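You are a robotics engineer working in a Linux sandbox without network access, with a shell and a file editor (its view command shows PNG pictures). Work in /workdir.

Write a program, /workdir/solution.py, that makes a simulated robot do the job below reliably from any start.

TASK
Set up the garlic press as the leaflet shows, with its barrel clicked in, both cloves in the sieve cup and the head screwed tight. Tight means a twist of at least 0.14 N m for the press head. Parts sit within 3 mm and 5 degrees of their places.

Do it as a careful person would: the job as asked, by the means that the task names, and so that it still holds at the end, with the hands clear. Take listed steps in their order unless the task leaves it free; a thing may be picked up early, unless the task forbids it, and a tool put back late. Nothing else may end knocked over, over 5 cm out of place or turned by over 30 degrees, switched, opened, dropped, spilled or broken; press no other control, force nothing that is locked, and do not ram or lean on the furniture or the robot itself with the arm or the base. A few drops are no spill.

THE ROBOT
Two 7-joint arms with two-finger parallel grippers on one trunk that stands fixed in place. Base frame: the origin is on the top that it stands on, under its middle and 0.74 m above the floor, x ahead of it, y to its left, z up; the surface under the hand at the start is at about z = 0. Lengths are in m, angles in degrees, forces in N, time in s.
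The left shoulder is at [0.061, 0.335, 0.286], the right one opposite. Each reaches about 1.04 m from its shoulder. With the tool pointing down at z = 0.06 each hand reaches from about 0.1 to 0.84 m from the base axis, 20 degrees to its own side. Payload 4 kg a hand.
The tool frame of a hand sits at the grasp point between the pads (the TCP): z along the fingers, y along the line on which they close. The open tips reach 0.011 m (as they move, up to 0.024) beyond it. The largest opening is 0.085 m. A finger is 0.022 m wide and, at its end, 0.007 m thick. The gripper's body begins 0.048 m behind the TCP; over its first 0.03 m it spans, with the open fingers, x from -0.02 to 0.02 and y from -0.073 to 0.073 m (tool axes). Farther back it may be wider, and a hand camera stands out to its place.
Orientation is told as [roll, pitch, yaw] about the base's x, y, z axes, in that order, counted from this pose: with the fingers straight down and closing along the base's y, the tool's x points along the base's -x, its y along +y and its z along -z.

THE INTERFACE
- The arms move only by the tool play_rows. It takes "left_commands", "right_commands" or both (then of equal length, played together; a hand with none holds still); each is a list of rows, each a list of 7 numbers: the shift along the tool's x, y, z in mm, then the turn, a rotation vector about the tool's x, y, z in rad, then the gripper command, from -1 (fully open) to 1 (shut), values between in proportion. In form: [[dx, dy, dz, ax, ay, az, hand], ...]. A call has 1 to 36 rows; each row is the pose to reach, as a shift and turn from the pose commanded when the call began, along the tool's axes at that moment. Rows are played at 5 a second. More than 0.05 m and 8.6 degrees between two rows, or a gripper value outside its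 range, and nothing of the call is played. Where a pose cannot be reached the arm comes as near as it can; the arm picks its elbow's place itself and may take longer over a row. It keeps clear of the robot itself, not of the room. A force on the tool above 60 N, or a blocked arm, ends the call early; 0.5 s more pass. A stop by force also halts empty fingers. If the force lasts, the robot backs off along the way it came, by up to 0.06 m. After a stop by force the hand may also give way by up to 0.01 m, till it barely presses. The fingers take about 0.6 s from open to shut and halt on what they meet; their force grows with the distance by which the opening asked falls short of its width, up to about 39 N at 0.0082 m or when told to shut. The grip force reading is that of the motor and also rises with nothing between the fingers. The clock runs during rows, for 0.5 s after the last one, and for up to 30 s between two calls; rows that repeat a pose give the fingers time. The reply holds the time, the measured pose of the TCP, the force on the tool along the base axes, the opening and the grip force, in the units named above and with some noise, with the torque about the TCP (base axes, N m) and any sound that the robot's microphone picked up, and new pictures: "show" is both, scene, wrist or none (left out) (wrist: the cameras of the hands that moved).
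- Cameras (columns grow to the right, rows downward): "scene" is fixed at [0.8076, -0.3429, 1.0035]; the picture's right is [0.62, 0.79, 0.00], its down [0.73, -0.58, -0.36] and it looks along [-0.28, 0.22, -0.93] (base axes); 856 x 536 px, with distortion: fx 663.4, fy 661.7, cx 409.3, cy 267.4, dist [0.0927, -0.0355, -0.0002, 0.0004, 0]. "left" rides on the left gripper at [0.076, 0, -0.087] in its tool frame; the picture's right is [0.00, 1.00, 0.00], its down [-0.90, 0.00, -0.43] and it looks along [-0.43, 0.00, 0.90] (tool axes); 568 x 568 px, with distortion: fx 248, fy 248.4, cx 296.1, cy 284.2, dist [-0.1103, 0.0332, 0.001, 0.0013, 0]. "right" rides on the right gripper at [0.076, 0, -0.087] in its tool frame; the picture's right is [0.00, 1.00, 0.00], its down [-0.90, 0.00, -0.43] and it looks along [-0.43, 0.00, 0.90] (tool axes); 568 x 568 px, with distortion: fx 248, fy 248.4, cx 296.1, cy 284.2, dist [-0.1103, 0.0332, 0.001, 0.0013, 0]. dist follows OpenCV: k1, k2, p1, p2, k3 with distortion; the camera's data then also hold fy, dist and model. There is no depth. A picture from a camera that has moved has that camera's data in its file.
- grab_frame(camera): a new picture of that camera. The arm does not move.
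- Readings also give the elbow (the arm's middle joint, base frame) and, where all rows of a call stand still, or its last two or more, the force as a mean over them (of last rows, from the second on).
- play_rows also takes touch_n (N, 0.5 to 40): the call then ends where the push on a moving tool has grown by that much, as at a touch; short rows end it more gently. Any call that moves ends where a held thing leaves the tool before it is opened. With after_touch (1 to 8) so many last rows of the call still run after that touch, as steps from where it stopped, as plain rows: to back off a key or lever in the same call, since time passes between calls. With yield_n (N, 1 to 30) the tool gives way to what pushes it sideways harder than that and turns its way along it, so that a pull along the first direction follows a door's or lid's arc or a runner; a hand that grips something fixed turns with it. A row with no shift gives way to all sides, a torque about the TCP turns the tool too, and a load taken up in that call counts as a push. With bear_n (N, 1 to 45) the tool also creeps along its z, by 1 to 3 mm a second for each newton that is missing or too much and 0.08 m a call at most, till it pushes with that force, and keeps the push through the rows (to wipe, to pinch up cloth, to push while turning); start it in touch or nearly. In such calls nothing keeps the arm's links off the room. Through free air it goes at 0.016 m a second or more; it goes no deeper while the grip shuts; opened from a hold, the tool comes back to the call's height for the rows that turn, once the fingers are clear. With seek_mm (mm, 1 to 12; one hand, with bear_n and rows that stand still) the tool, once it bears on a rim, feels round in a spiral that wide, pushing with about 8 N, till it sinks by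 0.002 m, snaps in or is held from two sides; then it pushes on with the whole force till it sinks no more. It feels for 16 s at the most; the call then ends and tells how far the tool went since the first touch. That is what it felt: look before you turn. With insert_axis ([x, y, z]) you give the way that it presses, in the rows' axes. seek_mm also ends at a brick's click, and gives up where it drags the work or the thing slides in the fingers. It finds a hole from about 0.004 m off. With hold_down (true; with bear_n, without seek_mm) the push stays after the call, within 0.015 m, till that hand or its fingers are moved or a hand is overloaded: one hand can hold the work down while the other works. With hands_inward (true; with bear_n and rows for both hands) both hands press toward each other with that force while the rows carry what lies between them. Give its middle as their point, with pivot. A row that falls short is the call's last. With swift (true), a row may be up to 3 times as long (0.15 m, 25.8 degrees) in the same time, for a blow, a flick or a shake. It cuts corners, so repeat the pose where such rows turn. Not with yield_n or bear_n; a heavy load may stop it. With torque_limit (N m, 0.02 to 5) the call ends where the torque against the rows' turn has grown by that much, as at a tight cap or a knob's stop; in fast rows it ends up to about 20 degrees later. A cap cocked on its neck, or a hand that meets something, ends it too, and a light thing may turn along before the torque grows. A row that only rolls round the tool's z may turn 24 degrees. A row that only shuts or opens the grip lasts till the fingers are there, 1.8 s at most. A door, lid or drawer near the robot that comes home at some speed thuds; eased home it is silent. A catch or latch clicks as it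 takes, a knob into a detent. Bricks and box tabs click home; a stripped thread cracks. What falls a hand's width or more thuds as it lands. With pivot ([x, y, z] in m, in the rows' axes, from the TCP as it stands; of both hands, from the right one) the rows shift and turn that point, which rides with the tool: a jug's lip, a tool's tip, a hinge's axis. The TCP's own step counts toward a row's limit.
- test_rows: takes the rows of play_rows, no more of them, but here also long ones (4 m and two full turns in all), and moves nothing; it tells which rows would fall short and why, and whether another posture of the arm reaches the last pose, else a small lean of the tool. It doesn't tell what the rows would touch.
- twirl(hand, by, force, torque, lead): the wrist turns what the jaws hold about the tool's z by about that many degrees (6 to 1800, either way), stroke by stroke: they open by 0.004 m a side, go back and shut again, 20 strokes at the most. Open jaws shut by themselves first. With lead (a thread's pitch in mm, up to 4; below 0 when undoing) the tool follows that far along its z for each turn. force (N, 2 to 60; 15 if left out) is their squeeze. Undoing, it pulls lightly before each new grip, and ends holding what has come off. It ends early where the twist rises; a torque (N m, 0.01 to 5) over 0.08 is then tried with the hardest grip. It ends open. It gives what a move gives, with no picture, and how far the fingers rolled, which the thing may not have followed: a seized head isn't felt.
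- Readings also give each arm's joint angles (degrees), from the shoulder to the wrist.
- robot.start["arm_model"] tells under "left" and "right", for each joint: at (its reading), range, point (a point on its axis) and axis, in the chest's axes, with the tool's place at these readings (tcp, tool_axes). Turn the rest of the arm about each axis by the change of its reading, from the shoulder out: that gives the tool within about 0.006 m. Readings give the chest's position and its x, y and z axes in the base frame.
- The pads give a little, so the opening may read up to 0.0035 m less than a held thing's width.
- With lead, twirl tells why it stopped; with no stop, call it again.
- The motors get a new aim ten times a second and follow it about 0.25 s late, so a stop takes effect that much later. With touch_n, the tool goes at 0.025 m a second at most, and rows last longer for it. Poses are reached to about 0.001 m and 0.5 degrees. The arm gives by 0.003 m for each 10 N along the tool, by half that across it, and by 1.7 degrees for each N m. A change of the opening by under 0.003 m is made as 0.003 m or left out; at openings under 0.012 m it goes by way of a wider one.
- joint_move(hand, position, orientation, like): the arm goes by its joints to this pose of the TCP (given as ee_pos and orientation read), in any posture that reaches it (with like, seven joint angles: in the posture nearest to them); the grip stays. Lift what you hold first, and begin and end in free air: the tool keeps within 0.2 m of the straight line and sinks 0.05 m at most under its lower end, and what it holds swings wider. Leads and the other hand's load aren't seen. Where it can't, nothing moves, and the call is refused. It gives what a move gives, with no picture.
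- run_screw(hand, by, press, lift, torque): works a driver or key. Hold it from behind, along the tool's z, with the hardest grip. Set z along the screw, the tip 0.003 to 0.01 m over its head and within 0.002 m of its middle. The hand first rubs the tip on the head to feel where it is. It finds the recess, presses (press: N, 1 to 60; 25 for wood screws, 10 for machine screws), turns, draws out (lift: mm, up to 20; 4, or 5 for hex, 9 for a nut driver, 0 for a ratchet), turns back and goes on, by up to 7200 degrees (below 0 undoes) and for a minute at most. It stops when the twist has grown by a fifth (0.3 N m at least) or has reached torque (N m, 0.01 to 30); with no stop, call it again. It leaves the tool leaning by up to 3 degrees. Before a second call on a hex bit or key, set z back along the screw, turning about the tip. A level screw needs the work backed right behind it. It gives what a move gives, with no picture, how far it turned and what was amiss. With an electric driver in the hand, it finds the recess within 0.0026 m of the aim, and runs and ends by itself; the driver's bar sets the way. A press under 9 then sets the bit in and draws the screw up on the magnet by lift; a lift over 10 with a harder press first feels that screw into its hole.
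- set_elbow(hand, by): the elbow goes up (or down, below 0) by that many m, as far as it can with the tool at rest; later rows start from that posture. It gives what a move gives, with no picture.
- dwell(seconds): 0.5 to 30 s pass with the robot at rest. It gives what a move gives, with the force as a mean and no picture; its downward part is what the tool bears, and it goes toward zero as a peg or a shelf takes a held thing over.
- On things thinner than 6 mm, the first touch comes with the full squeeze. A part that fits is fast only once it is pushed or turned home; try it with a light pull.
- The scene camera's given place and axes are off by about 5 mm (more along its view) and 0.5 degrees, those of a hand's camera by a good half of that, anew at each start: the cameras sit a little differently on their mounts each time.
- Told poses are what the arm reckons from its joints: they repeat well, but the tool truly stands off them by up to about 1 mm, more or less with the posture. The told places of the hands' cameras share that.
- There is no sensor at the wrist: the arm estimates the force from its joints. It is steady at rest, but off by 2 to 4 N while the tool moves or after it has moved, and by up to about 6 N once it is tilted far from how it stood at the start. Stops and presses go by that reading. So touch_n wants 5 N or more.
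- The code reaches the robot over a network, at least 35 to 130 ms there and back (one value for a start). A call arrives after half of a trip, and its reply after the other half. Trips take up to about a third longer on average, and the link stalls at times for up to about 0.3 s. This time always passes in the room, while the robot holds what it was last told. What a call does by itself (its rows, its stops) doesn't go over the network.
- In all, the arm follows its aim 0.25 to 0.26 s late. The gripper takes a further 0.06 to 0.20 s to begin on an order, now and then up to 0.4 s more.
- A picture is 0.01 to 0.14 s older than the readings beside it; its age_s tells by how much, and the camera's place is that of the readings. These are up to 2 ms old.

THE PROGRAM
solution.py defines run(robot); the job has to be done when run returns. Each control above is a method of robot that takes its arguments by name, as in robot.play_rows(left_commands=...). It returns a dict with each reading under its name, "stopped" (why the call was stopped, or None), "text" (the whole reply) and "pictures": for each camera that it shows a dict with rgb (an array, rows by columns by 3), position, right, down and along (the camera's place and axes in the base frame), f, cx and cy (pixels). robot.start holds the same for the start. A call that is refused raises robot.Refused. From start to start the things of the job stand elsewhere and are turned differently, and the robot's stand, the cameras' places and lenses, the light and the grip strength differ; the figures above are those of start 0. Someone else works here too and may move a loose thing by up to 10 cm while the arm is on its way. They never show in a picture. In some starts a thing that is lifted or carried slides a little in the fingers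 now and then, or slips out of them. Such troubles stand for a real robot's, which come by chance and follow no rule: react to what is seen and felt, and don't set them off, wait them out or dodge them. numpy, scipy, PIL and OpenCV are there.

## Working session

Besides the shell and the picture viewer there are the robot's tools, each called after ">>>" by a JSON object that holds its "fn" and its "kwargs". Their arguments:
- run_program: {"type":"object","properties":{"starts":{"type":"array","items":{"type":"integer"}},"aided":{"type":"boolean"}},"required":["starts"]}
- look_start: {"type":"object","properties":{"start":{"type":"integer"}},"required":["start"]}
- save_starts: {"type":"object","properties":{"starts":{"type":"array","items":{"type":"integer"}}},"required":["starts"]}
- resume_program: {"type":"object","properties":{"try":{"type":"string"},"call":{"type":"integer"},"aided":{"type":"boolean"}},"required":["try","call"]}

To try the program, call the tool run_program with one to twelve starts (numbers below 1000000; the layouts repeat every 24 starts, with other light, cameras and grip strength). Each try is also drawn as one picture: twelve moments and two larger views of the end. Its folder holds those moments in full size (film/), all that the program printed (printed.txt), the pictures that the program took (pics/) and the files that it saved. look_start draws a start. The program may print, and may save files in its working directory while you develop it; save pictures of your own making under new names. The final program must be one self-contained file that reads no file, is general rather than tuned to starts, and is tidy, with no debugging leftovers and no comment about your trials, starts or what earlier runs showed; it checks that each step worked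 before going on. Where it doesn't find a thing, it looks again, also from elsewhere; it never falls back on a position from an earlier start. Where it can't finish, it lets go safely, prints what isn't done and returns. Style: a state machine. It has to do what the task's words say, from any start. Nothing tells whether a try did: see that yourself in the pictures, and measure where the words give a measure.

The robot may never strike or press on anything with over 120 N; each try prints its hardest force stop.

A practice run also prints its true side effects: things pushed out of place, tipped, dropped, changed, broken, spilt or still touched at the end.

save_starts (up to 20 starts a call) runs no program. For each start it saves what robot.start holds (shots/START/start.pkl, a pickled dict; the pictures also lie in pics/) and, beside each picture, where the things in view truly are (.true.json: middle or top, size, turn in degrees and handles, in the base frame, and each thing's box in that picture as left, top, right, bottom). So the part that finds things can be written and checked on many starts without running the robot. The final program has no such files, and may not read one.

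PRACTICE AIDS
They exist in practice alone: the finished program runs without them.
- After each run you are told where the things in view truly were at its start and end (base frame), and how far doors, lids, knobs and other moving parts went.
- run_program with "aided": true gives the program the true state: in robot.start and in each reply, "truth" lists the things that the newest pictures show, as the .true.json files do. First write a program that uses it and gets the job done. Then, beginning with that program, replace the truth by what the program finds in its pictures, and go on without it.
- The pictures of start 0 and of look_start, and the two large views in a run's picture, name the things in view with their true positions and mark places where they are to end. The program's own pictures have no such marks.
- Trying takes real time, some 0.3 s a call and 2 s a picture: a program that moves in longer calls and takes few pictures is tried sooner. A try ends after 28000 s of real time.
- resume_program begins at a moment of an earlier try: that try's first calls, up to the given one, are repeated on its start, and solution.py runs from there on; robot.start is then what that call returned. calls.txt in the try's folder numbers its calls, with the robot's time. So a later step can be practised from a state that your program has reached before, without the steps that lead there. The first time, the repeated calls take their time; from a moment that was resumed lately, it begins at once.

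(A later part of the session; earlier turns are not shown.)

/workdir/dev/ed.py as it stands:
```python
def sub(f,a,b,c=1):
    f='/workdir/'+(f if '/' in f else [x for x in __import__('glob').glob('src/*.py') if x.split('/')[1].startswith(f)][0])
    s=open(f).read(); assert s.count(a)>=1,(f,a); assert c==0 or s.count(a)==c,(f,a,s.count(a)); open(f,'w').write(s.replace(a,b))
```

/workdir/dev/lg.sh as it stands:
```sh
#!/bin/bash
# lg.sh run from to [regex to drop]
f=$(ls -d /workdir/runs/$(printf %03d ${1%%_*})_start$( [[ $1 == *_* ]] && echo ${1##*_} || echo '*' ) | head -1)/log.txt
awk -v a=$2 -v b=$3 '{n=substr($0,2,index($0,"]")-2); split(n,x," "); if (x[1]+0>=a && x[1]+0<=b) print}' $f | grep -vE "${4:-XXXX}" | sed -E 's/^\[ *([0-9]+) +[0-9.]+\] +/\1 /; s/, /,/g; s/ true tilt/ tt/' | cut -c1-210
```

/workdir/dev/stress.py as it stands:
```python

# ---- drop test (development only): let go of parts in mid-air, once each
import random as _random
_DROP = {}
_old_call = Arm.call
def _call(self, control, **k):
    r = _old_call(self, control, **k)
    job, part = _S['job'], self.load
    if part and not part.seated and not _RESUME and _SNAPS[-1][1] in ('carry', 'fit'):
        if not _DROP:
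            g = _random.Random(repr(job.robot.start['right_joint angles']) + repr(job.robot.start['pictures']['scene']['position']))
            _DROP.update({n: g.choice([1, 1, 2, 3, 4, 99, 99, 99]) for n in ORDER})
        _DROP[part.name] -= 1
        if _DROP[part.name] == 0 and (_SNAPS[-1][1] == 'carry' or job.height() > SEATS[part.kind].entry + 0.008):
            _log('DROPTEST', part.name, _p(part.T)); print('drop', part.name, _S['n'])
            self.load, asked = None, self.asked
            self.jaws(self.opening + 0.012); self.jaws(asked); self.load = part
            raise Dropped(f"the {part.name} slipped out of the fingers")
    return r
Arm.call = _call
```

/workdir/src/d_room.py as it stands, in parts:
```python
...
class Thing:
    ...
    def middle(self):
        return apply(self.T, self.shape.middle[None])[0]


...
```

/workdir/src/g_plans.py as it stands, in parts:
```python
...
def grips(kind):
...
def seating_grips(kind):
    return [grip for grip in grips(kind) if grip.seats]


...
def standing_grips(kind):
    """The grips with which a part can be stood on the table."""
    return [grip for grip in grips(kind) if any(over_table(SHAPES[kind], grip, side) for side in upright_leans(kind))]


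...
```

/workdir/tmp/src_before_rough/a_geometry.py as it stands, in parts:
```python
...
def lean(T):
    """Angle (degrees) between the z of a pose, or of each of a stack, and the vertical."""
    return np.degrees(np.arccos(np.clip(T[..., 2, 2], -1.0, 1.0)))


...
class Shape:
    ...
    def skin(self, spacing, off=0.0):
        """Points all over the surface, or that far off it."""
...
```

```bash
cd /workdir; diff -ru tmp/src_before_rough src | head -300
```

```text
diff -ru tmp/src_before_rough/d_room.py src/d_room.py
--- tmp/src_before_rough/d_room.py	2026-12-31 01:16:16.417968912 +0000
+++ src/d_room.py	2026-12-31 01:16:16.479232391 +0000
@@ -87,6 +87,11 @@
         """How far points keep from the things and the mast."""
         return np.min([distances(shape, T, points) - doubt for shape, T, doubt in self.obstacles(skip)], 0)
 
+    def sliding_gaps(self, points, part):
+        """How far each set of a part's points keeps from the other things and from the robot's feet."""
+        feet = [np.linalg.norm(points[..., :2] - arm.chain.shoulder[:2], axis=-1) - 0.047 for arm in self.arms]
+        return np.min([self.clearance(points, (part,)), *feet], 0).min(-1)
+
     def loose(self):
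         """The things that stand by themselves."""
         return [t for t in self.things.values() if not t.seated and all(t is not arm.load for arm in self.arms)]
diff -ru tmp/src_before_rough/g_plans.py src/g_plans.py
--- tmp/src_before_rough/g_plans.py	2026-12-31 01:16:16.418054486 +0000
+++ src/g_plans.py	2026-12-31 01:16:16.478753499 +0000
@@ -76,6 +76,22 @@
                       ANY_SPIN, False, spare=0) for a in angles]
 
 
+def rough_grips(part):
+    """Ways to shut the fingers round a part however it lies: good enough to draw it over the table."""
+    skin = apply(part.T, part.shape.skin(0.004))
+    for yaw, tilt in lattice(ANY_SPIN, (0, -25, 25, -45, 45, -60, 60, -72, 72)):
+        tips = shift(*skin.mean(0)) @ turn(2, yaw) @ turn(1, tilt) @ TOOL_DOWN @ shift(z=0.006)
+        local = apply(inv(tips), skin)
+        local = local[(np.abs(local[:, 0]) < 0.012) & (local[:, 2] < 0)]
+        low, high = local[:, 1].min(), local[:, 1].max()
+        askew = local[local[:, 1] > high - 0.0015].mean(0) - local[local[:, 1] < low + 0.0015].mean(0)
+        tool = backed(tips @ shift(y=(low + high) / 2), finger_reach(high - low))
+        opening = min(high - low + 0.014, WIDE)
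+        points = np.vstack([tool_points(opening) - z * UP for z in (0, 0.015, 0.03)])
+        if distances(part.shape, part.T, apply(tool, points)).min() > 0.002:
+            yield Grip(inv(part.T) @ tool, high - low, opening, np.zeros(1), False, 150 * math.hypot(*askew[::2]))
+
+
 def jaw_points(grip):
     """Points on the gripper both open and closed on the part."""
     closed = tool_points(grip.width)
@@ -111,7 +127,8 @@
     return shape.resting(R, apply(T, shape.middle[None])[0])
 
 
-# `hold` is the part's pose in the tool frame; `target` is where the part is to be put.
+# `hold` is the part's pose in the tool frame; `target` is where the part is to be put. `hover` is the
+# arm's posture before it goes down; a place that the part is drawn to has none.
 Pick = namedtuple("Pick", "cost arm grip hold hover")
 Place = namedtuple("Place", "cost target hover seats")
 
@@ -218,28 +235,31 @@
         attitudes = [(pose(part.T[:3, :3]), 0.0)] if on_its_side else self.leaning(part, pick, (side, -side))
         return self.on_table(part, pick, attitudes, standing_grips(part.kind))
 
-    def draws(self, yoke):
-        """Shifts over the table after which the yoke can be taken to its seat, the shortest first.
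-        It trails behind the hook, and may swing round till a corner of its hexagon leads."""
-        inward, rim = self.HANDY - yoke.T[:3, 3], yoke.shape.skin(0.009)
+    def draws(self, part):
+        """Shifts over the table after which a part can be taken properly, the shortest first.
+        The yoke trails behind the hook, and may swing round till a corner of its hexagon leads."""
+        room, hooked = self.room, part.kind == "yoke"
+        inward, rim = self.HANDY - part.middle(), part.shape.skin(0.009)
+        then = seating_grips(part.kind) if hooked else standing_grips(part.kind) if lean(part.T) < 45 else grips(part.kind)
         for distance in (0.1, 0.13, 0.16, 0.2, 0.25, 0.3):
-            for course in heading(inward) + np.array([0, -10, 10, -20, 20, -35, 35, -50, 50, -70, 70]):
-                way, swing = turn(2, course)[:3, 0], wrap(course - heading(yoke.T[:3, 0]), 60)
-                ends = shift(*(distance - 0.018) * way) @ yoke.T @ turn(2, [0, swing])
-                gaps = [self.room.clearance(apply(between(yoke.T, T, 12), rim), (yoke,)).min(1) for T in ends]
-                if (np.linalg.norm(inward - distance * way) < max(np.linalg.norm(inward), 0.25)
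-                        and np.min(gaps) > min(gaps[0][0] - 0.002, 0.015)
-                        and all(self.can_take(yoke, T, seating_grips("yoke"), True) for T in ends)):
+            for course in heading(inward) + np.array([0, -10, 10, -20, 20, -35, 35, -50, 50, -70, 70, -90, 90]):
+                way, swings = turn(2, course)[:3, 0], [0] + [wrap(course - heading(part.T[:3, 0]), 60)] * hooked
+                ends = shift(*(distance - 0.018) * way) @ part.T @ turn(2, swings)
+                gaps = np.min([room.sliding_gaps(apply(between(part.T, T, 12), rim), part) for T in ends], 0)
+                at_first = room.sliding_gaps(apply(part.T, rim), part)
+                if (np.linalg.norm(inward - distance * way) < max(np.linalg.norm(inward) + 0.02, 0.25)
+                        and gaps.min() > min(at_first - 0.002, 0.015)
+                        and all(self.can_take(part, T, then, hooked) for T in ends)):
                     yield distance * way
 
-    def dragged(self, draws, yoke, pick):
-        """The first of the draws that the arm can make with this hook."""
-        arm, tool = pick.arm, yoke.T @ inv(pick.hold)
+    def dragged(self, draws, part, pick):
+        """The first of the draws that the arm can make with this hold on the part."""
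+        arm, tool = pick.arm, part.T @ inv(pick.hold)
         for step in draws:
             end = shift(*step) @ tool
             way = arm.chain.follow(pick.hover, tool, end, backed(end, 0.06))
-            if self.room.is_clear(arm, way, tool_points(0), yoke):
-                return Place(10 * np.linalg.norm(step), shift(*step) @ yoke.T, None, False)
+            if self.room.is_clear(arm, way, jaw_points(pick.grip), part):
+                return Place(10 * np.linalg.norm(step), shift(*step) @ part.T, None, False)
         return None
 
     def outlook(self, arm, point, distance, slant=0, axis=UP, unlike=()):
@@ -273,11 +293,13 @@
         yield self.upright, standing_grips(part.kind)
         if lean(part.T) > 45:
             yield self.lying, grips(part.kind)
+        if not aside and part.kind not in ("yoke", "clove"):
+            yield partial(self.dragged, list(islice(self.draws(part), 12))), list(rough_grips(part))
 
     def plan(self, part, extra, aside=False):
-        """The pick and the place: at the seat if that can be done, else drawn nearer or upright on a handy
-        spot, else lying there. A seated part is only taken hold of, and one that is to go `aside` only
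-        put on the table. `extra` is each arm's added cost."""
+        """The pick and the place: at the seat if that can be done, else upright on a handy spot, else lying
+        there, else drawn to where it can be taken. A seated part is only taken hold of, and one that is to go
+        `aside` only put on the table. `extra` is each arm's added cost."""
         if part.seated:
             picks = [pick for arm in self.room.arms for pick in self.picks(arm, part, seating_grips(part.kind))]
             return min(picks, key=lambda pick: pick.cost + extra[pick.arm], default=None), None
diff -ru tmp/src_before_rough/h_job.py src/h_job.py
--- tmp/src_before_rough/h_job.py	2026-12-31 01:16:16.417940864 +0000
+++ src/h_job.py	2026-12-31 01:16:16.479940605 +0000
@@ -233,7 +233,7 @@
         arm.move(backed(target, 0.028))
         if arm.move(target, touch_n=9) and gap(arm.T, target)[0] > 0.002:
             raise Trouble(f"the fingers met something before they reached the {part.name}")
-        if not grip.width:
+        if self.place and self.place.hover is None:
             return State.DRAG
         if part.kind == "clove":
             self.pinch()
@@ -260,9 +260,13 @@
         raise Trouble("there is no clove between the fingers")
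 
     def drag(self):
-        """Draw the hooked part over the table."""
-        self.arm.move(self.place.target @ inv(self.pick.hold), pace=0.01, touch_n=15)
-        self.part.T = self.arm.T @ self.pick.hold
+        """Draw the part over the table, hooked or held anyhow."""
+        arm, part, end = self.arm, self.part, self.place.target @ inv(self.pick.hold)
+        if self.pick.grip.width:
+            arm.jaws(0.0)
+            part.upset, end = True, raised(end, 0.002)
+        arm.move(end, pace=0.01, touch_n=15)
+        part.T = arm.T @ self.pick.hold
         return State.RELEASE
 
     def carry(self):
```

```bash
cd /workdir; cat src/h_job.py
```

```text
# ----------------------------------------------------------------------------
# The job
# ----------------------------------------------------------------------------

State = Enum("State", "SURVEY NEXT SEARCH INSPECT PLAN APPROACH GRASP DRAG CARRY SET_DOWN "
                      "FIT FASTEN RELEASE CHECK RECOVER FINISH DONE")

ORDER = ("catch cup", "yoke", "barrel", "sieve cup", "first clove", "second clove", "head")


class Job:
    """Takes the parts to the stand in the leaflet's order. Each state's method returns the next state."""

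    PATIENCE = 24       # plans and troubles with one part before it is given up
    THREAD = 720        # degrees from where the head's thread takes to where it is home
    PLAY = 2            # degrees that the barrel gives in its hexagon as the head is tightened

    def __init__(self, robot):
        self.robot = robot
        self.arms = [Arm(robot, side, self.listen) for side in ("left", "right")]
        self.room = Room(self.arms)
        self.eyes, self.planner = Eyes(robot, self.room), Planner(self.room)
        self.things, self.stand = self.room.things, self.room.things["stand"]
        self.arm = None         # the arm that is out; the other is parked
        self.part = self.pick = self.place = None
        self.aside = False      # whether the part is only to be got out of the way
        self.clicked = self.tight = False
        self.turned = 0.0       # how far the head has been screwed on
        self.garlic = 0.0       # how much of it was last seen in the sieve cup
        self.effort, self.last_trouble = Counter(), None

    def run(self, state=State.SURVEY):
        while state is not State.DONE:
            try:
                state = getattr(self, state.name.lower())()
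            except Trouble as trouble:
                state = self.after_trouble(state, trouble)
            except (ArithmeticError, ValueError, cv2.error) as error:
                state = self.after_trouble(state, Trouble(f"a picture or a plan couldn't be worked out ({error})", 4))
        self.report()

    def after_trouble(self, state, trouble):
        part, self.last_trouble = self.part, trouble
        self.effort[part] += trouble.weight
        if self.arm:
            self.planner.failed.append(self.arm.goal)
        if isinstance(trouble, Dropped):
            self.arm.load, part.upset = None, True
            part.seated = np.linalg.norm((part.T - self.stand.T)[:2, 3]) < 0.05
            if not part.seated:
                self.room.put(part, part.shape.resting(pose(part.T[:3, :3]), part.middle()), 0.01)
                part.lost = True
        if state is State.FINISH:
            return State.DONE
        return State.RECOVER if self.effort[part] <= self.PATIENCE else State.FINISH

    def is_done(self, part):
        """Whether a part needs no more handling. Once the head is on, the barrel is pressed through it."""
        if part.kind == "barrel":
            return part.seated and (self.clicked or self.things["head"].seated)
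        return part.seated and (part.kind != "head" or self.clicked and self.tight)

    def listen(self, text):
        for line in text.splitlines():
            if "heard" in line and ("snap" in line or "pop" in line):
                self.clicked = line.rfind("snap") > line.rfind("pop")

    def report(self):
        left = [f"the {name} is not in place" for name in ORDER if not self.things[name].seated]
        left += ["the barrel is not clicked in"] * (not self.clicked) + ["the head is not tight"] * (not self.tight)
        if left:
            print(f"Not done: {'; '.join(left)}. Last trouble: {self.last_trouble}")
        else:
            print("The garlic press is set up.")

    # -- getting about and looking ---------------------------------------------

    def use(self, arm):
        """Bring an arm out (None: neither), with the other one parked."""
        if self.arm and self.arm is not arm:
            self.room.park(self.arm)
        self.arm = arm

    def switching(self):
        """What it costs to go on with each arm."""
        return {arm: 1.0 * (arm is not self.arm) + 1.5 * (not arm.calibrated) for arm in self.arms}

    def look_at(self, point, distance, arms=None, **how):
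        """Bring a hand's camera over a point and take a view."""
        choices = [(*self.planner.outlook(arm, point, distance, **how), arm) for arm in arms or self.arms]
        _, q, arm = min(choices, key=lambda choice: choice[0] + self.switching()[choice[2]])
        if q is None:
            raise Trouble("no camera can be brought there")
        self.use(arm)
        self.room.travel(arm, q)
        return self.eyes.look(arm)

    def calibrate(self, arm):
        """Look at the stand from four sides, to learn how the arm's camera sits."""
        views, poses = [], []
        for distance in (0.3, 0.2, 0.26, 0.2):
            views.append(self.look_at(self.stand.T[:3, 3], distance, [arm], unlike=poses))
            poses.append(arm.T)
            if len(views) == 1 and self.stand not in self.eyes.update(views[0]):
                self.stand.lost = True
                raise Trouble("the stand isn't where it was seen")
        self.eyes.calibrate(arm, views)

    def make_room(self):
        """For a part that can't be taken: measure the leaflet from close by, so that the hands need not
        keep so far from it; failing that, have a neighbour put aside."""
        leaflet, part = self.things["leaflet"], self.part
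        part.crowds = None
        if leaflet.doubt > 0.01:
            point = leaflet.middle() + 0.1 * unit(part.middle() - leaflet.middle())
            if self.eyes.measure_leaflet(self.look_at(point, 0.33, [arm for arm in self.arms if arm.calibrated])):
                return
        neighbour = None if self.aside else self.planner.hindrance(part, self.switching())
        if neighbour:
            neighbour.crowds = part

    def outlooks(self, thing):
        """Views in which to look for a thing: of where it last was, of the scene, then of each part of the table."""
        last = next((t.middle() for t in (thing, self.stand) if t.T is not None), np.array([0.3, 0, 0]))
        places = [np.array([x, y, 0]) for x in (0.1, 0.35, 0.6, 0.85) for y in (-0.35, -0.1, 0.15, 0.35)]
        places.sort(key=lambda place: np.linalg.norm(place - last))
        for place in [last] * (thing.T is not None) + [None] + places:
            if place is None:
                self.use(None)
                yield self.eyes.look()
            elif any(self.planner.outlook(arm, place, 0.33)[1] is not None for arm in self.arms):
                yield self.look_at(place, 0.33)

    # -- states ----------------------------------------------------------------

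    def survey(self):
        """Raise and park both arms, and see where things are."""
        for arm in self.arms:
            arm.move(raised(arm.T, max(0.0, 0.36 - arm.T[2, 3])), pace=0.03)
        self.eyes.search(self.eyes.look(), [self.things["leaflet"]])
        for arm in self.arms:
            self.room.park(arm)
        self.eyes.search(self.eyes.look(), [thing for thing in self.things.values() if thing.lost])
        return State.NEXT

    def next(self):
        left = [self.things[name] for name in ORDER if not self.is_done(self.things[name])]
        if not left:
            return State.FINISH
        due = [part for part in left if part.kind == left[0].kind]
        strays = [part for part in left if part not in due and (part.crowds in due or self.room.blocks_stand(part))]
        self.part = min(strays or due, key=lambda part: (part.lost, self.effort[part]))
        self.aside = bool(strays)
        if any(thing.lost for thing in (self.things["leaflet"], self.stand, self.part)):
            return State.SEARCH
        return State.PLAN if self.part.seated else State.INSPECT

    def search(self):
        thing = next(thing for thing in (self.things["leaflet"], self.stand, self.part) if thing.lost)
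        for view in self.outlooks(thing):
            self.eyes.update(view)
            if thing.lost and thing is self.part and not thing.upset:
                thing.upset = True
                self.eyes.search(view, [thing])
                thing.upset = not thing.lost
            if not thing.lost:
                return State.NEXT
        thing.ghosts = []
        raise Trouble(f"the {thing.name} wasn't found", 9)

    def inspect(self):
        """Have a closer look at how the part rests, and at what stands round it."""
        part, point = self.part, self.part.middle()
        end_on = part.kind == "sieve cup" and 45 < lean(part.T) < 135
        how = dict(slant=42, axis=part.T[:3, 2]) if end_on else dict(slant=15)
        arm = min(self.arms, key=lambda arm: self.planner.outlook(arm, point, 0.22, **how)[0] + self.switching()[arm])
        if not arm.calibrated:
            self.calibrate(arm)
        view = self.look_at(point, 0.22, [arm], **how)
        if part not in self.eyes.update(view, part):
            raise Trouble(f"the {part.name} isn't where it was seen")
        part.rest = lean(part.T)
        cup = self.things["catch cup"]
        if part.kind == "yoke" and part.upset and cup.seated and self.eyes.follow(view, cup) is False:
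            self.part = cup
            raise Trouble("the falling yoke may have knocked the catch cup out of its ring")
        if part.upset and gap(part.T, self.seat(self.home()))[0] < 0.004 and part.kind != "head":
            part.seated = True
            return State.CHECK
        if np.linalg.norm(part.middle() - point) > 0.04:
            raise Trouble(f"the {part.name} has moved")
        return State.PLAN

    def plan(self):
        self.effort[self.part] += 1
        if self.effort[self.part] > self.PATIENCE:
            return State.FINISH
        self.pick, self.place = self.planner.plan(self.part, self.switching(), self.aside)
        if self.pick is None:
            self.make_room()
            raise Trouble(f"there is no way to take the {self.part.name}", 2)
        if not self.pick.arm.calibrated:
            self.calibrate(self.pick.arm)
            return State.NEXT
        self.use(self.pick.arm)
        return State.APPROACH

    def approach(self):
        """Close in on the part, looking again till it is seen to stay where it is."""
        arm, part, pick = self.arm, self.part, self.pick
        planned = part.T
        self.room.travel(arm, pick.hover)
        arm.jaws(pick.grip.opening)
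        for back in (Planner.APPROACH, 0.04, 0.04, 0.04):
            before = part.T
            arm.move(backed(part.T @ inv(pick.hold), back))
            if (self.stand if part.seated else part) not in self.eyes.update(self.eyes.look(arm)):
                raise Trouble(f"the {part.name} isn't seen before the hand")
            distance, angle = gap(planned, part.T)
            way = between(arm.T, part.T @ inv(pick.hold), 5)
            clearance = self.room.tool_gaps(way, tool_points(pick.grip.opening), (part,)).min()
            if distance > 0.012 or angle > 12 or clearance < -0.001:
                raise Trouble(f"the {part.name} or a neighbour has moved")
            if back < Planner.APPROACH and gap(before, part.T)[0] < 0.0015:
                return State.GRASP
        raise Trouble(f"the {part.name} doesn't stay put")

    def grasp(self):
        arm, part, grip = self.arm, self.part, self.pick.grip
        target = part.T @ inv(self.pick.hold)
        arm.move(backed(target, 0.028))
        if arm.move(target, touch_n=9) and gap(arm.T, target)[0] > 0.002:
            raise Trouble(f"the fingers met something before they reached the {part.name}")
        if self.place and self.place.hover is None:
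            return State.DRAG
        if part.kind == "clove":
            self.pinch()
        else:
            arm.jaws(0.0)
            if abs(arm.opening - grip.width + 0.0005) > 0.003:
                raise Trouble(f"the fingers didn't close on the {part.name} as they should")
        part.upset = False
        off = untwist(inv(arm.T) @ target)
        arm.load, arm.hold = part, twist(off * [1, 0, 1, 0, 1, 0]) @ self.pick.hold
        if part.seated:
            return State.FASTEN
        arm.move(raised(arm.T, Planner.LIFT), pace=0.012)
        return State.CARRY

    def pinch(self):
        """Take a clove with the least squeeze that holds it."""
        arm = self.arm
        for opening in (0.0138, 0.0128, 0.0118, 0.0108):
            arm.jaws(opening + 0.0035)
            arm.jaws(opening)
            if arm.squeeze > 1.0:
                return
        raise Trouble("there is no clove between the fingers")

    def drag(self):
        """Draw the part over the table, hooked or held anyhow."""
        arm, part, end = self.arm, self.part, self.place.target @ inv(self.pick.hold)
        if self.pick.grip.width:
            arm.jaws(0.0)
            part.upset, end = True, raised(end, 0.002)
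        arm.move(end, pace=0.01, touch_n=15)
        part.T = arm.T @ self.pick.hold
        return State.RELEASE

    def carry(self):
        self.room.travel(self.arm, self.place.hover)
        return State.FIT if self.place.seats else State.SET_DOWN

    def set_down(self):
        """Put the part on the table, to take it again with a better grip."""
        arm, part = self.arm, self.part
        view = self.eyes.look(arm)
        part.upset = not self.eyes.in_hand(view, arm)
        self.eyes.update(view)
        planned = self.place.target
        target = part.shape.resting(pose(planned[:3, :3]), apply(planned, part.shape.middle[None])[0])
        if not arm.move(raised(target, 0.012) @ inv(arm.hold), touch_n=10):
            arm.move(raised(target, -0.002) @ inv(arm.hold), pace=0.004, touch_n=6)
        return State.RELEASE

    def fit(self):
        {"barrel": self.fit_barrel, "clove": self.line_up}.get(self.part.kind, self.fit_plain)()
        self.part.seated = True
        return State.FASTEN

    def fasten(self):
        """Screw or press the part home. A barrel that sticks high up is let go instead, so that it can sink."""
        if self.part.kind == "barrel" and self.height() > self.home() + 0.004:
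            return State.RELEASE
        if self.part.kind == "head" and not self.tight:
            self.screw()
        if self.part.kind in ("barrel", "head"):
            self.press_home()
        return State.RELEASE

    def release(self):
        arm, part = self.arm, self.part
        arm.load = None
        arm.jaws(self.pick.grip.opening)
        arm.move(backed(arm.T, 0.06))
        if part.seated:
            return State.CHECK
        self.room.put(part, settled(part.shape, part.T), 0.008)
        part.rest, part.crowds = lean(part.T), None
        return State.NEXT

    def check(self):
        """See that the part sits where it should; in doubt, look from other sides too."""
        arm, part, poses = self.arm, self.part, []
        self.room.put(part, self.seat(self.home()), 0.0)
        arm.jaws(WIDE)
        for _ in range(3):
            view = self.look_at(part.middle(), 0.2, [arm], slant=0 if part.kind == "clove" else 22, unlike=poses)
            poses.append(arm.T)
            if self.stand not in self.eyes.update(view):
                raise Trouble("the stand isn't seen under the hand")
            if part.kind != "clove" and self.eyes.is_in_place(view, part):
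                return State.NEXT
            if part.kind == "clove" and self.eyes.garlic(view) > self.garlic + 0.06:
                self.garlic = self.eyes.garlic(view)
                return State.NEXT
        part.seated, part.lost, part.upset, self.turned, self.tight = False, True, True, 0.0, False
        raise Trouble(f"the {part.name} doesn't sit where it should")

    def recover(self):
        """After a trouble: put down what is held, or back off with empty fingers."""
        arm = self.arm
        if arm is None:
            return State.NEXT if self.part else State.SURVEY
        if arm.load and self.part.seated:
            return State.RELEASE
        if arm.load:
            arm.move(raised(arm.T, 0.03))
            pick = self.pick._replace(hold=arm.hold, hover=arm.q)
            self.place = self.planner.upright(self.part, pick) or self.planner.lying(self.part, pick)
            if self.place is None:
                raise Trouble(f"there is no room to put the {self.part.name} down")
            return State.CARRY
        if arm.opening > arm.asked + 0.003:
            arm.jaws(arm.opening + 0.012)
        for _ in range(3):
            if self.room.tool_gaps(arm.T[None], tool_points(arm.opening))[0] < 0.04:
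                arm.move(backed(arm.T, 0.03))
        arm.jaws(WIDE)
        return State.CHECK if self.part and self.part.seated and not self.stand.lost else State.NEXT

    def finish(self):
        """Leave the hands empty and clear."""
        arm = self.arm
        if arm and arm.load:
            arm.move(raised(arm.T, -apply(arm.load.T, arm.load.shape.points)[:, 2].min()), touch_n=6)
            arm.load = None
            arm.jaws(self.pick.grip.opening)
            arm.move(backed(arm.T, 0.06))
        self.use(None)
        return State.DONE

    # -- putting the parts in ----------------------------------------------------

    def seat(self, height):
        """The part's pose at a height on the axis of what takes it, turned about as it is now."""
        below = {"catch cup": "stand", "yoke": "stand", "barrel": "yoke"}.get(self.part.kind, "barrel")
        base = self.things[below]
        top = apply(inv(self.stand.T) @ base.T, base.shape.high[None] * UP)[0]
        spin = heading((inv(self.stand.T) @ self.part.T)[:3, 0])
        if self.part.kind == "yoke":
            spin -= wrap(spin, 180)
        if self.part.kind == "head" and not self.part.seated:       # so that its handle ends along the yoke
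            spin -= wrap(spin - self.PLAY, 180)
        return self.stand.T @ shift(top[0], top[1], height) @ turn(2, spin)

    def home(self):
        """The height at which the part should sit by now."""
        seat = SEATS[self.part.kind]
        unscrewed = max(0, 1 - self.turned / self.THREAD) if self.part.kind == "head" else 0
        return seat.home + unscrewed * (seat.release - seat.home)

    def line_up(self):
        """Bring the held part down to just over its seat, going by pictures of both."""
        arm, part, seat = self.arm, self.part, SEATS[self.part.kind]
        for rise in (0.014, 0.004):
            view = self.eyes.look(arm)
            if not self.eyes.in_hand(view, arm):
                raise Trouble(f"the {part.name} isn't seen in the fingers")
            if part.kind == "sieve cup":
                part.T = self.eyes.right_way_round(view, part, part.T)
                arm.hold = inv(arm.T) @ part.T
                if lean(part.T) > 90:
                    raise Trouble("the sieve cup is upside down")
            if self.stand not in self.eyes.update(view):
                raise Trouble("the stand isn't seen under the hand")
            if np.linalg.norm((self.seat(0) - part.T)[:2, 3]) > 0.015:
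                raise Trouble("the stand has moved")
            arm.move(self.seat(seat.entry + rise) @ inv(arm.hold), pace=0.01)

    def height(self):
        return (inv(self.stand.T) @ self.part.T)[2, 3]

    def lower(self, height, force):
        """Lower the held part till it is at a height or meets that force. Returns its height."""
        self.arm.move(self.seat(height) @ inv(self.arm.hold), pace=0.004, touch_n=force)
        return self.height()

    def enter(self, aim, enough):
        """Lower the held part into its seat toward a height, till it gets at least as low as `enough`."""
        arm = self.arm
        for attempt in range(3):
            self.line_up()
            if self.lower(aim, 8) < enough:
                return
            if attempt:
                arm.stay(2, bear_n=10, seek_mm=3, insert_axis=(-arm.T[2, :3]).tolist())
                if self.lower(aim, 8) < enough:
                    return
            arm.move(raised(arm.T, SEATS[self.part.kind].entry + 0.025 - self.height()))
        raise Trouble(f"the {self.part.name} won't go in")

    def fit_plain(self):
        seat = SEATS[self.part.kind]
        self.enter(seat.release - 0.002 * (seat.release - seat.home < 0.005), seat.release + 0.003)

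    def spin(self, degrees, pace=8.0, **feel):
        """Turn the hand clockwise about the part's axis. Returns the angle that it went, and
        whether a twist stopped it."""
        arm, before = self.arm, self.arm.T
        axis = shift(*self.part.T[:3, 3]) @ turn(2, heading(self.part.T[:3, 0]))
        tool = inv(arm.hold) if arm.load else inv(axis) @ arm.T
        way = axis @ turn(2, -np.linspace(0, degrees, 2 + int(abs(degrees) / pace))[1:]) @ tool
        stopped = arm.play([*way, way[-1]], **feel)
        return degrees / 2 + wrap(heading(before[:3, 0]) - heading(arm.T[:3, 0]) - degrees / 2), stopped

    def fit_barrel(self):
        """Turn the barrel on the yoke, pressing lightly, till its hexagon drops in."""
        arm, shoulder = self.arm, 0.070
        self.enter(shoulder - 0.007, shoulder + 0.004)
        step = math.copysign(11, -arm.chain.wound(arm.q))
        for aside in [(0, 0), *ring(0.001, 5)]:
            for _ in range(6):
                if self.height() < shoulder - 0.004:
                    self.lower(SEATS["barrel"].home, 15)
                    return
                self.spin(step, pace=1.5, bear_n=7)
            step = -step
            arm.move(shift(*aside, 0.003) @ self.seat(shoulder) @ inv(arm.hold))
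        raise Trouble("the barrel's hexagon doesn't drop in")

    def press_home(self):
        """Press down, ever harder, till the barrel is heard to click."""
        arm = self.arm
        for force in (32, 45):
            if not self.clicked:
                arm.stay(6, bear_n=force)
        if not self.clicked:
            arm.move(raised(arm.T, -0.015), pace=0.001, touch_n=40)
        if not self.clicked:
            raise Trouble("the barrel doesn't click in")

    def screw(self):
        """Screw the head down. Toward the thread's end it goes by short strokes, till its handle
        is seen to stay behind the fingers as they slip round it. A stroke that the twist has
        stopped doesn't count: the hand then springs back and takes the head along."""
        arm, stalls = self.arm, 0
        while self.turned < 2 * self.THREAD and stalls < 4:
            stroke = 15 if stalls else np.clip(self.THREAD - 45 - self.turned, 15, 180)
            if arm.chain.wound(arm.q) > (55 if stroke > 40 else 115):
                self.regrip()
            elif stalls:
                self.regrip(0)
            stroke, handle = min(stroke, 135 - arm.chain.wound(arm.q)), heading(arm.hold[:3, 0])
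            pace, limit = (8, 0.6) if stroke > 15 else (3, 1.3)
            went, stopped = self.spin(stroke, pace, bear_n=8, torque_limit=limit)
            if not self.eyes.in_hand(self.eyes.look(arm), arm, twisted=True):
                raise Trouble("the head isn't seen in the fingers")
            behind = abs(wrap(heading(arm.hold[:3, 0]) - handle, 180))
            self.turned += went - behind
            stalls = stalls + 1 if behind > 7 or stopped else 0
            if behind > max(7, went - 4) and not stopped and self.turned > self.THREAD - 90:
                self.tight = True
                return
        raise Trouble("the head jams on its thread" if stalls else "the head's thread doesn't take", 3)

    def regrip(self, back=180):
        """Let go of the head, turn the wrist back over its handle and take it again, square to the handle."""
        arm, head = self.arm, self.part
        arm.load, head.T = None, self.seat(self.home())
        arm.jaws(WIDE)
        arm.move(raised(arm.T, 0.018))
        self.spin(-back)
        target = min(head.T @ turn(2, BOTH_WAYS) @ self.pick.grip.at, key=lambda T: gap(arm.T, T)[1])
        arm.move(target, touch_n=9)
        arm.jaws(0.0)
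        arm.load, arm.hold = head, inv(arm.T) @ head.T


def run(robot):
    Job(robot).run()
```

```bash
cd /workdir; cat src/g_plans.py
```

```text
# ----------------------------------------------------------------------------
# Grips, and plans to take a part to its seat
# ----------------------------------------------------------------------------

# For each part, the height of its origin over the table: where it first meets the press,
# where the fingers let it go, and where it ends.
Seat = namedtuple("Seat", "entry release home spins")
ANY_SPIN, BOTH_WAYS = np.arange(0, 360, 15), np.array([0, 180])
SEATS = {"catch cup": Seat(0.021, 0.015, 0.015, ANY_SPIN), "yoke": Seat(0.093, 0.075, 0.075, BOTH_WAYS),
         "barrel": Seat(0.080, 0.058, 0.058, ANY_SPIN), "sieve cup": Seat(0.116, 0.088, 0.061, ANY_SPIN),
         "clove": Seat(0.123, 0.122, 0.070, ANY_SPIN), "head": Seat(0.116, 0.109, 0.105, BOTH_WAYS)}

# `at` is the tool's pose in the part's frame, good under each of the `spins` about the part's z.
Grip = namedtuple("Grip", "at width opening spins seats cost")


def make_grip(kind, tip, tilt, width, spins, seats, cost=0.0, spare=16, turned=FLAT):
    """A grip with the middle of the fingertips at `tip` (mm), leaning about the closing line."""
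    at = backed(shift(*np.array(tip) / 1000) @ turned @ turn(1, tilt) @ TOOL_DOWN, finger_reach(width / 1000))
    opening = min(width + spare, 85)
    points = np.vstack([hand_points(round(width + 3)), *(hand_points(round(opening)) - z * UP for z in (0, 0.015))])
    clear = distances(SHAPES[kind], FLAT, apply(turn(2, spins) @ at, points)).min(1) > 0.0002
    cost += 0.5 * bool(tilt) + (tilt / 90) ** 2
    return Grip(at, width / 1000, opening / 1000, np.array(spins)[clear], seats, cost)


def round_grips(kind, width, level, tilts, seats_up_to=-1, cost=0.0):
    """Grips across a round part; the pads reach down (from below: up) to the level."""
    for tilt in tilts:
        sine = math.sin(math.radians(tilt))
        tip = (-8 * sine, 0, level + 11 * abs(sine) * (1 if abs(tilt) <= 90 else -1))
        yield make_grip(kind, tip, tilt, width, ANY_SPIN, abs(tilt) <= seats_up_to, cost)


def end_grip(kind, length):
    """A grip from end to end, for a part that has rolled up against something."""
    return make_grip(kind, (0, -4, length / 2), 0, length, ANY_SPIN, False, 2.0, turned=turn(0, 90))


@lru_cache(None)
def grips(kind):
    above, below = np.arange(-90, 91, 15), np.r_[105:181:15, -165:-104:15]
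    if kind == "catch cup":
        found = [*round_grips(kind, 53, 13, above, 30), *round_grips(kind, 53, 28, below)]
    elif kind == "sieve cup":
        found = [*round_grips(kind, 40, 30, above, 45), *round_grips(kind, 40, 20, below), end_grip(kind, 44)]
    elif kind == "barrel":
        found = [*round_grips(kind, 46.6, 27.5, above, 0), *round_grips(kind, 58, 35, below), end_grip(kind, 58)]
    elif kind == "head":
        found = [make_grip(kind, (0, 0, 4.8), 0, 54, BOTH_WAYS, True),
                 *round_grips(kind, 25.2, 16.5, (45, 60, 75, 90, -60, -75, -90)),
                 *round_grips(kind, 54, 17, below, cost=0.5), *round_grips(kind, 54, -3, (75, 90, -75, -90), cost=0.5)]
    elif kind == "yoke":
        found = []
        for tilt in range(-60, 61, 15):
            sine, cosine = math.sin(math.radians(tilt)), math.cos(math.radians(tilt))
            along, level = -11 * np.sign(tilt) * cosine, -3.5 + 11 * abs(sine)
            found.append(make_grip(kind, (along, 0, level), tilt, 72, BOTH_WAYS, abs(tilt) <= 30))
            for end in (1, -1):
                found.append(make_grip(kind, (54 * end + along, 0, level), tilt, 32, BOTH_WAYS, abs(tilt) <= 15, 1.5))
    else:
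        found = [make_grip(kind, (-3, 0, level + 6 * abs(math.sin(math.radians(tilt)))), tilt, 14.5, BOTH_WAYS, True,
                           cost + (abs(about) + abs(roll)) / 20, 9, turn(2, about) @ turn(0, roll))
                 for level, cost in ((-5, 0.0), (-4, 0.5), (-3, 1.3), (-1, 3.0)) for tilt in range(-60, 61, 15)
                 for about, roll in ((0, 0), (20, 0), (-20, 0), (0, 20), (0, -20), (0, 35), (0, -35))]
    return [grip for grip in found if len(grip.spins)]


@lru_cache(None)
def hooks():
    """Ways to put the shut fingers into the yoke's hexagon."""
    angles = np.radians(np.arange(-45, 46, 15))
    return [make_grip("yoke", (-11 * np.sign(a) * math.cos(a), 0, -3 + 11 * abs(math.sin(a))), math.degrees(a), 0,
                      ANY_SPIN, False, spare=0) for a in angles]


def rough_grips(part):
    """Ways to shut the fingers round a part however it lies: good enough to draw it over the table."""
    skin = apply(part.T, part.shape.skin(0.004))
    for yaw, tilt in lattice(ANY_SPIN, (0, -25, 25, -45, 45, -60, 60, -72, 72)):
        tips = shift(*skin.mean(0)) @ turn(2, yaw) @ turn(1, tilt) @ TOOL_DOWN @ shift(z=0.006)
        local = apply(inv(tips), skin)
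        local = local[(np.abs(local[:, 0]) < 0.012) & (local[:, 2] < 0)]
        low, high = local[:, 1].min(), local[:, 1].max()
        askew = local[local[:, 1] > high - 0.0015].mean(0) - local[local[:, 1] < low + 0.0015].mean(0)
        tool = backed(tips @ shift(y=(low + high) / 2), finger_reach(high - low))
        opening = min(high - low + 0.014, WIDE)
        points = np.vstack([tool_points(opening) - z * UP for z in (0, 0.015, 0.03)])
        if distances(part.shape, part.T, apply(tool, points)).min() > 0.002:
            yield Grip(inv(part.T) @ tool, high - low, opening, np.zeros(1), False, 150 * math.hypot(*askew[::2]))


def jaw_points(grip):
    """Points on the gripper both open and closed on the part."""
    closed = tool_points(grip.width)
    return np.vstack([tool_points(grip.opening), closed[closed[:, 2] > 0.005]])


def over_table(shape, grip, side):
    """Whether the hand keeps off the table when the part rests on it with its axis at that lean."""
    tool = shape.resting(turn(1, side), (0, 0)) @ grip.at
    return lean(tool) > 95 and apply(tool, jaw_points(grip))[:, 2].min() > 0.0005


def upright_leans(kind):
    """The leans at which a part may be let go and then stands upright."""
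    return (0, -15, 15, -30, 30) if kind == "head" else (0,)


def seating_grips(kind):
    return [grip for grip in grips(kind) if grip.seats]


@lru_cache(None)
def standing_grips(kind):
    """The grips with which a part can be stood on the table."""
    return [grip for grip in grips(kind) if any(over_table(SHAPES[kind], grip, side) for side in upright_leans(kind))]


def settled(shape, T):
    """How a part ends up that is let go on the table at a pose: from a small lean it tips upright."""
    R = pose(T[:3, :3])
    if lean(R) < 45:
        R = twist(np.r_[0, 0, 0, math.radians(lean(R)) * unit(np.cross(R[:3, 2], UP))]) @ R
    return shape.resting(R, apply(T, shape.middle[None])[0])


# `hold` is the part's pose in the tool frame; `target` is where the part is to be put. `hover` is the
# arm's posture before it goes down; a place that the part is drawn to has none.
Pick = namedtuple("Pick", "cost arm grip hold hover")
Place = namedtuple("Place", "cost target hover seats")


class Planner:
    """Chooses an arm and a grip, and where to put a part down if it needs another grip."""

    APPROACH = 0.09
    LIFT = 0.035
    HANDY = np.array([0.4, 0.0, 0.0])       # where both hands work with ease

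    def __init__(self, room):
        self.room = room
        self.failed = []        # tool poses at which something went wrong

    def shunned(self, tools):
        """What it costs to set out again for poses like those at which something went wrong."""
        return sum(2 * np.exp(-np.sum(((tools - T) * [1.5, 1.5, 1.5, 15]) ** 2, (-2, -1))) for T in self.failed)

    def picks(self, arm, part, allowed):
        """For each grip the best way for an arm to take the part with it, the best first."""
        room, tools, costs, used, served = self.room, [], [], [], set()
        for grip in allowed:
            poses = part.T @ turn(2, grip.spins) @ grip.at
            poses = poses[(lean(poses) > 95) & (np.abs(poses[:, 2, 1]) < 0.72)]
            gaps = room.tool_gaps(poses, jaw_points(grip), (part,)) if len(poses) else np.zeros(0)
            for T, clearance in zip(poses[gaps > 0.0005], gaps[gaps > 0.0005]):
                tools.append(T)
                used.append(grip)
                costs.append(grip.cost + ((180 - lean(T)) / 60) ** 2 + 6 * T[2, 1] ** 2 + max(0, 1 - clearance / 0.008)
                             + self.shunned(backed(T, self.APPROACH)))
        for cost, number, q in room.postures(arm, np.array(tools), arm.q, np.array(costs), (part,)) if tools else ():
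            T, grip = tools[number], used[number]
            if id(grip) in served:
                continue
            way = arm.chain.follow(q, backed(T, self.APPROACH))
            if (room.is_clear(arm, way, tool_points(grip.opening), part)
                    and room.is_clear(arm, arm.chain.follow(q, raised(T, self.LIFT)), tool_points(grip.width), part)):
                served.add(id(grip))
                yield Pick(cost, arm, grip, inv(T) @ part.T, way[-1])

    def places(self, part, pick, targets, costs, rise, seats):
        """Those of the targets that the arm can lower the held part to from `rise` above, the best first."""
        room, arm, grip, tools = self.room, pick.arm, pick.grip, targets @ inv(pick.hold)
        gaps = room.tool_gaps(tools, jaw_points(grip), (part,))
        good = np.flatnonzero(gaps > 0.0003)
        if not len(good):
            return
        costs = costs + np.maximum(0, 1 - gaps / 0.008) + 0.5 * (tools[:, 2, 0] < -0.3)
        costs += self.shunned(raised(tools, rise))
        for cost, number, q in room.postures(arm, tools[good], pick.hover, costs[good], (part,), True):
            T = tools[good[number]]
            way = arm.chain.follow(q, raised(T, rise))
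            if (room.is_clear(arm, way, tool_points(grip.width), part)
                    and room.is_clear(arm, arm.chain.follow(q, backed(T, 0.06)), tool_points(grip.opening), part)
                    and (not seats or part.kind not in ("barrel", "head") or self.can_spin(arm, part, q))):
                yield Place(cost, targets[good[number]], way[-1], seats)

    def can_spin(self, arm, part, q):
        """Whether the wrist is free to turn as far as this part needs."""
        T, points, wound = arm.chain.forward(q[None])[0][0], tool_points(WIDE), arm.chain.wound(q)
        turns = (150 - wound, -110 - wound) if part.kind == "head" else (math.copysign(70, -wound),)
        return all(self.room.is_clear(arm, arm.chain.follow(q, *(T @ turn(2, np.linspace(0, by, 5)))),
                                      points[points[:, 2] < 0], part) for by in turns)

    def at_seat(self, part, pick):
        seat = SEATS[part.kind]
        targets = self.room.things["stand"].T @ shift(z=seat.release) @ turn(2, seat.spins)
        rise = max(seat.entry, 0.09) + 0.025 - seat.release
        return next(self.places(part, pick, targets, np.zeros(len(targets)), rise, True), None)

    def on_table(self, part, pick, attitudes, then=None):
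        """A free spot to put the part down at in one of the attitudes, given with their costs,
        and where it can be taken again with one of the grips `then`."""
        spots = self.room.free_spots(part)
        for R, extra in attitudes if spots else ():
            poses = np.array([part.shape.resting(turn(2, yaw) @ R, spot) for spot, _ in spots for yaw in ANY_SPIN])
            costs = np.repeat([cost + extra for _, cost in spots], len(ANY_SPIN))
            for place in islice(self.places(part, pick, poses, costs, self.LIFT, False), 0, 40, 4):
                if then is None or self.can_take(part, settled(part.shape, place.target), then):
                    return place
        return None

    def can_take(self, part, T, allowed, to_seat=False):
        """Whether an arm could take the part with one of these grips if it were at T."""
        now, part.T = part.T, T
        possible = any(not to_seat or self.at_seat(part, pick)
                       for arm in self.room.arms for pick in islice(self.picks(arm, part, allowed), 2))
        part.T = now
        return possible

    def leaning(self, part, pick, sides):
        """The attitudes, with their costs, in which the held part leans that far about the closing line."""
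        closing = turn(2, 90 - heading(inv(pick.hold)[:3, 1]))
        grip = pick.grip._replace(at=closing @ inv(pick.hold))
        return [(turn(1, side) @ closing, abs(side) / 10) for side in sides if over_table(part.shape, grip, side)]

    def upright(self, part, pick):
        return self.on_table(part, pick, self.leaning(part, pick, upright_leans(part.kind)), seating_grips(part.kind))

    def lying(self, part, pick):
        side = lean(RESTS[part.kind][1][0])
        on_its_side = 45 < lean(part.T) < 135
        attitudes = [(pose(part.T[:3, :3]), 0.0)] if on_its_side else self.leaning(part, pick, (side, -side))
        return self.on_table(part, pick, attitudes, standing_grips(part.kind))

    def draws(self, part):
        """Shifts over the table after which a part can be taken properly, the shortest first.
        The yoke trails behind the hook, and may swing round till a corner of its hexagon leads."""
        room, hooked = self.room, part.kind == "yoke"
        inward, rim = self.HANDY - part.middle(), part.shape.skin(0.009)
        then = seating_grips(part.kind) if hooked else standing_grips(part.kind) if lean(part.T) < 45 else grips(part.kind)
        for distance in (0.1, 0.13, 0.16, 0.2, 0.25, 0.3):
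            for course in heading(inward) + np.array([0, -10, 10, -20, 20, -35, 35, -50, 50, -70, 70, -90, 90]):
                way, swings = turn(2, course)[:3, 0], [0] + [wrap(course - heading(part.T[:3, 0]), 60)] * hooked
                ends = shift(*(distance - 0.018) * way) @ part.T @ turn(2, swings)
                gaps = np.min([room.sliding_gaps(apply(between(part.T, T, 12), rim), part) for T in ends], 0)
                at_first = room.sliding_gaps(apply(part.T, rim), part)
                if (np.linalg.norm(inward - distance * way) < max(np.linalg.norm(inward) + 0.02, 0.25)
                        and gaps.min() > min(at_first - 0.002, 0.015)
                        and all(self.can_take(part, T, then, hooked) for T in ends)):
                    yield distance * way

    def dragged(self, draws, part, pick):
        """The first of the draws that the arm can make with this hold on the part."""
        arm, tool = pick.arm, part.T @ inv(pick.hold)
        for step in draws:
            end = shift(*step) @ tool
            way = arm.chain.follow(pick.hover, tool, end, backed(end, 0.06))
            if self.room.is_clear(arm, way, jaw_points(pick.grip), part):
                return Place(10 * np.linalg.norm(step), shift(*step) @ part.T, None, False)
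        return None

    def outlook(self, arm, point, distance, slant=0, axis=UP, unlike=()):
        """A posture in which the arm's camera sees a point from about that far and at about that
        slant to an axis, with the hand turned unlike in the given poses; and its cost."""
        room, points = self.room, tool_points(arm.opening)
        turns = np.array([turn(2, yaw) @ turn(1, pitch) @ TOOL_DOWN
                          for yaw in ANY_SPIN for pitch in (-10, 5, -25, 20, -40, 35, 50, 65)])
        sight = turn(1, -12)[:3, 2]
        tools = np.vstack([shift(*point) @ turns @ shift(*(-far * sight - arm.mount[:3, 3]))
                           for far in (distance, distance + 0.06)])
        eyes = (tools @ arm.mount)[:, :3, 3]
        slants = np.degrees(np.arccos(np.minimum(np.abs(unit(eyes - point) @ axis), 1)))
        costs = ((slants - slant) / 25) ** 2 + np.repeat([0, 1], len(turns)) + self.shunned(tools)
        for T in unlike:
            costs += 6 * np.maximum(0, tools[:, :3, 1] @ T[:3, 1])
        screens = [(shape, T, 0.03) for shape, T, _ in room.screens()[:-2]]
        good = np.flatnonzero(room.tool_gaps(tools, points) > 0.025)
        for cost, number, q in room.postures(arm, tools[good], arm.q, costs[good]):
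            eye = eyes[good[number]]
            if not hidden(point + 0.07 * unit(eye - point)[None], eye, screens)[0]:
                return cost, q
        return np.inf, None

    def ways(self, part, aside):
        """What can be done with a part, the best first: how its place is found, and the grips for it."""
        if not aside:
            yield self.at_seat, seating_grips(part.kind)
        if not aside and part.kind == "yoke" and part.T[2, 3] < 0.007:
            yield partial(self.dragged, list(islice(self.draws(part), 5))), hooks()
        yield self.upright, standing_grips(part.kind)
        if lean(part.T) > 45:
            yield self.lying, grips(part.kind)
        if not aside and part.kind not in ("yoke", "clove"):
            yield partial(self.dragged, list(islice(self.draws(part), 12))), list(rough_grips(part))

    def plan(self, part, extra, aside=False):
        """The pick and the place: at the seat if that can be done, else upright on a handy spot, else lying
        there, else drawn to where it can be taken. A seated part is only taken hold of, and one that is to go
        `aside` only put on the table. `extra` is each arm's added cost."""
        if part.seated:
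            picks = [pick for arm in self.room.arms for pick in self.picks(arm, part, seating_grips(part.kind))]
            return min(picks, key=lambda pick: pick.cost + extra[pick.arm], default=None), None
        for place_for, allowed in self.ways(part, aside):
            best = (np.inf, None, None)
            for arm in sorted(self.room.arms, key=extra.get):
                for pick in islice(self.picks(arm, part, allowed), 8):
                    if pick.cost + extra[arm] + 0.5 > best[0]:
                        break
                    place = place_for(part, pick)
                    if place and pick.cost + place.cost + extra[arm] < best[0]:
                        best = pick.cost + place.cost + extra[arm], pick, place
            if best[1]:
                return best[1:]
        return None, None

    def hindrance(self, part, extra):
        """The neighbour to put aside for a part that has no plan: one without which it would have one,
        else the nearest."""
        def frees(other):
            now, other.T = other.T, None
            possible = self.plan(part, extra)[0] is not None
            other.T = now
            return possible

        near = {t: np.linalg.norm(t.middle() - part.middle()) for t in self.room.loose()
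                if t.kind in SEATS and t.kind != "clove" and t is not part and not t.lost}
        movable = [t for t in sorted(near, key=near.get) if near[t] < 0.3 and self.plan(t, extra, aside=True)[0]]
        return next(filter(frees, movable), movable[0] if movable and near[movable[0]] < 0.2 else None)
```

```bash
cd /workdir; cat > /tmp/e.py <<'EOF'
import sys; sys.path.insert(0,'dev')
from ed import sub
sub('g','''        room, hooked = self.room, part.kind == "yoke"
        inward, rim = self.HANDY - part.middle(), part.shape.skin(0.009)
        then = seating_grips(part.kind) if hooked else standing_grips(part.kind) if lean(part.T) < 45 else grips(part.kind)
''','''        room, hooked = self.room, part.kind == "yoke"
        inward, rim = self.HANDY - part.middle(), part.shape.skin(0.009)
        then = (seating_grips if hooked else standing_grips if lean(part.T) < 45 else grips)(part.kind)
''')
EOF
python /tmp/e.py; awk 'length>120 {print FILENAME": "FNR": "length}' src/*.py; (time dev/py dev/t_mc.py 0 2 11 6 20 19) 2>&1 | tail -20; python dev/build.py resume 48_122 199 plan; dev/lg.sh 48_122 1 1000 | tail -30
```

```text
11 0 ok  drag stage:head 15s
6 0 ok  drag stage:head 5s
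20 0 ok  drag stage:head 4s
19 0 ok  drag stage:head 6s
11 1 ok sieve cup->[0.73, -0.26] drag stage:head 9s
6 1 ok sieve cup->[0.69, -0.36] drag stage:head 6s
20 1 ok barrel->[0.58, -0.03] drag stage:head 4s
19 1 ok barrel->[0.45, -0.06] stage:yoke stage:head 9s

real	1m0.296s
user	1m0.213s
sys	0m1.387s
resume 048_start122 199 plan
2296 lines
217 STATE INSPECT head
218 joint r 0  [166.4,-533.2,141.8] [0.1,-25.0,-180.0] F [-2.2,-1.3,0.3] Mz -0.2 w 0.0847 0.1 q7 26.6 
219 pic right
219 follow stand None m0.00 s0.00 M0.0 (196.0,-40.2,0.0) lean0.0 yaw103.6 d1.1 
219 search head m0.87 s1.00 M6.3 (141.4,-563.0,25.2) lean111.7 yaw99.8
219 STATE PLAN head
219 TROUBLE plan Trouble('there is no way to take the head')
219 STATE RECOVER head
220 play_ r 3  [166.2,-533.3,141.7] [0.2,-24.9,179.9] F [-2.2,-1.1,0.3] Mz -0.18 w 0.0847 0.0 q7 26.6 
220 STATE NEXT head
220 STATE INSPECT head
221 joint r 0  [137.4,-524.6,144.6] [-0.1,-10.0,59.9] F [-0.2,-0.7,-0.5] Mz 0.16 w 0.0847 0.1 q7 -33.0 
222 pic right
222 follow stand None m0.81 s0.15 M1.3 (199.5,-49.8,0.0) lean0.0 yaw103.4 d1.1 
222 search head m0.81 s1.00 M5.5 (145.7,-562.8,25.2) lean111.7 yaw100.1
222 STATE PLAN head
222 TROUBLE plan Trouble('there is no way to take the head')
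222 STATE RECOVER head
223 play_ r 3  [137.4,-524.5,144.5] [0.0,-10.0,60.0] F [-0.3,-0.7,-0.6] Mz 0.15 w 0.0847 0.1 q7 -33.0 
223 STATE NEXT head
223 STATE INSPECT head
224 joint r 0  [124.7,-537.4,199.8] [-0.1,-9.9,30.2] F [0.8,-0.6,0.0] Mz -0.02 w 0.0847 0.1 q7 -57.6 
225 pic right
225 follow stand None m0.00 s0.00 M0.0 (196.0,-40.2,0.0) lean0.0 yaw103.6 d1.1 
225 search head m0.79 s1.00 M5.5 (145.3,-563.6,25.2) lean111.7 yaw100.3
225 STATE PLAN head
225 TROUBLE plan Trouble('there is no way to take the head')
225 STATE FINISH head
226 joint r 0  [318.8,-477.8,340.8] [-11.0,1.3,88.3] F [0.4,-2.5,1.0] Mz 0.17 w 0.0847 0.2 q7 -56.2 
227 joint r 0  [297.1,-328.7,603.7] [-17.1,10.5,120.8] F [1.5,-0.6,-0.1] Mz 0.23 w 0.0847 0.1 q7 -57.6 
```

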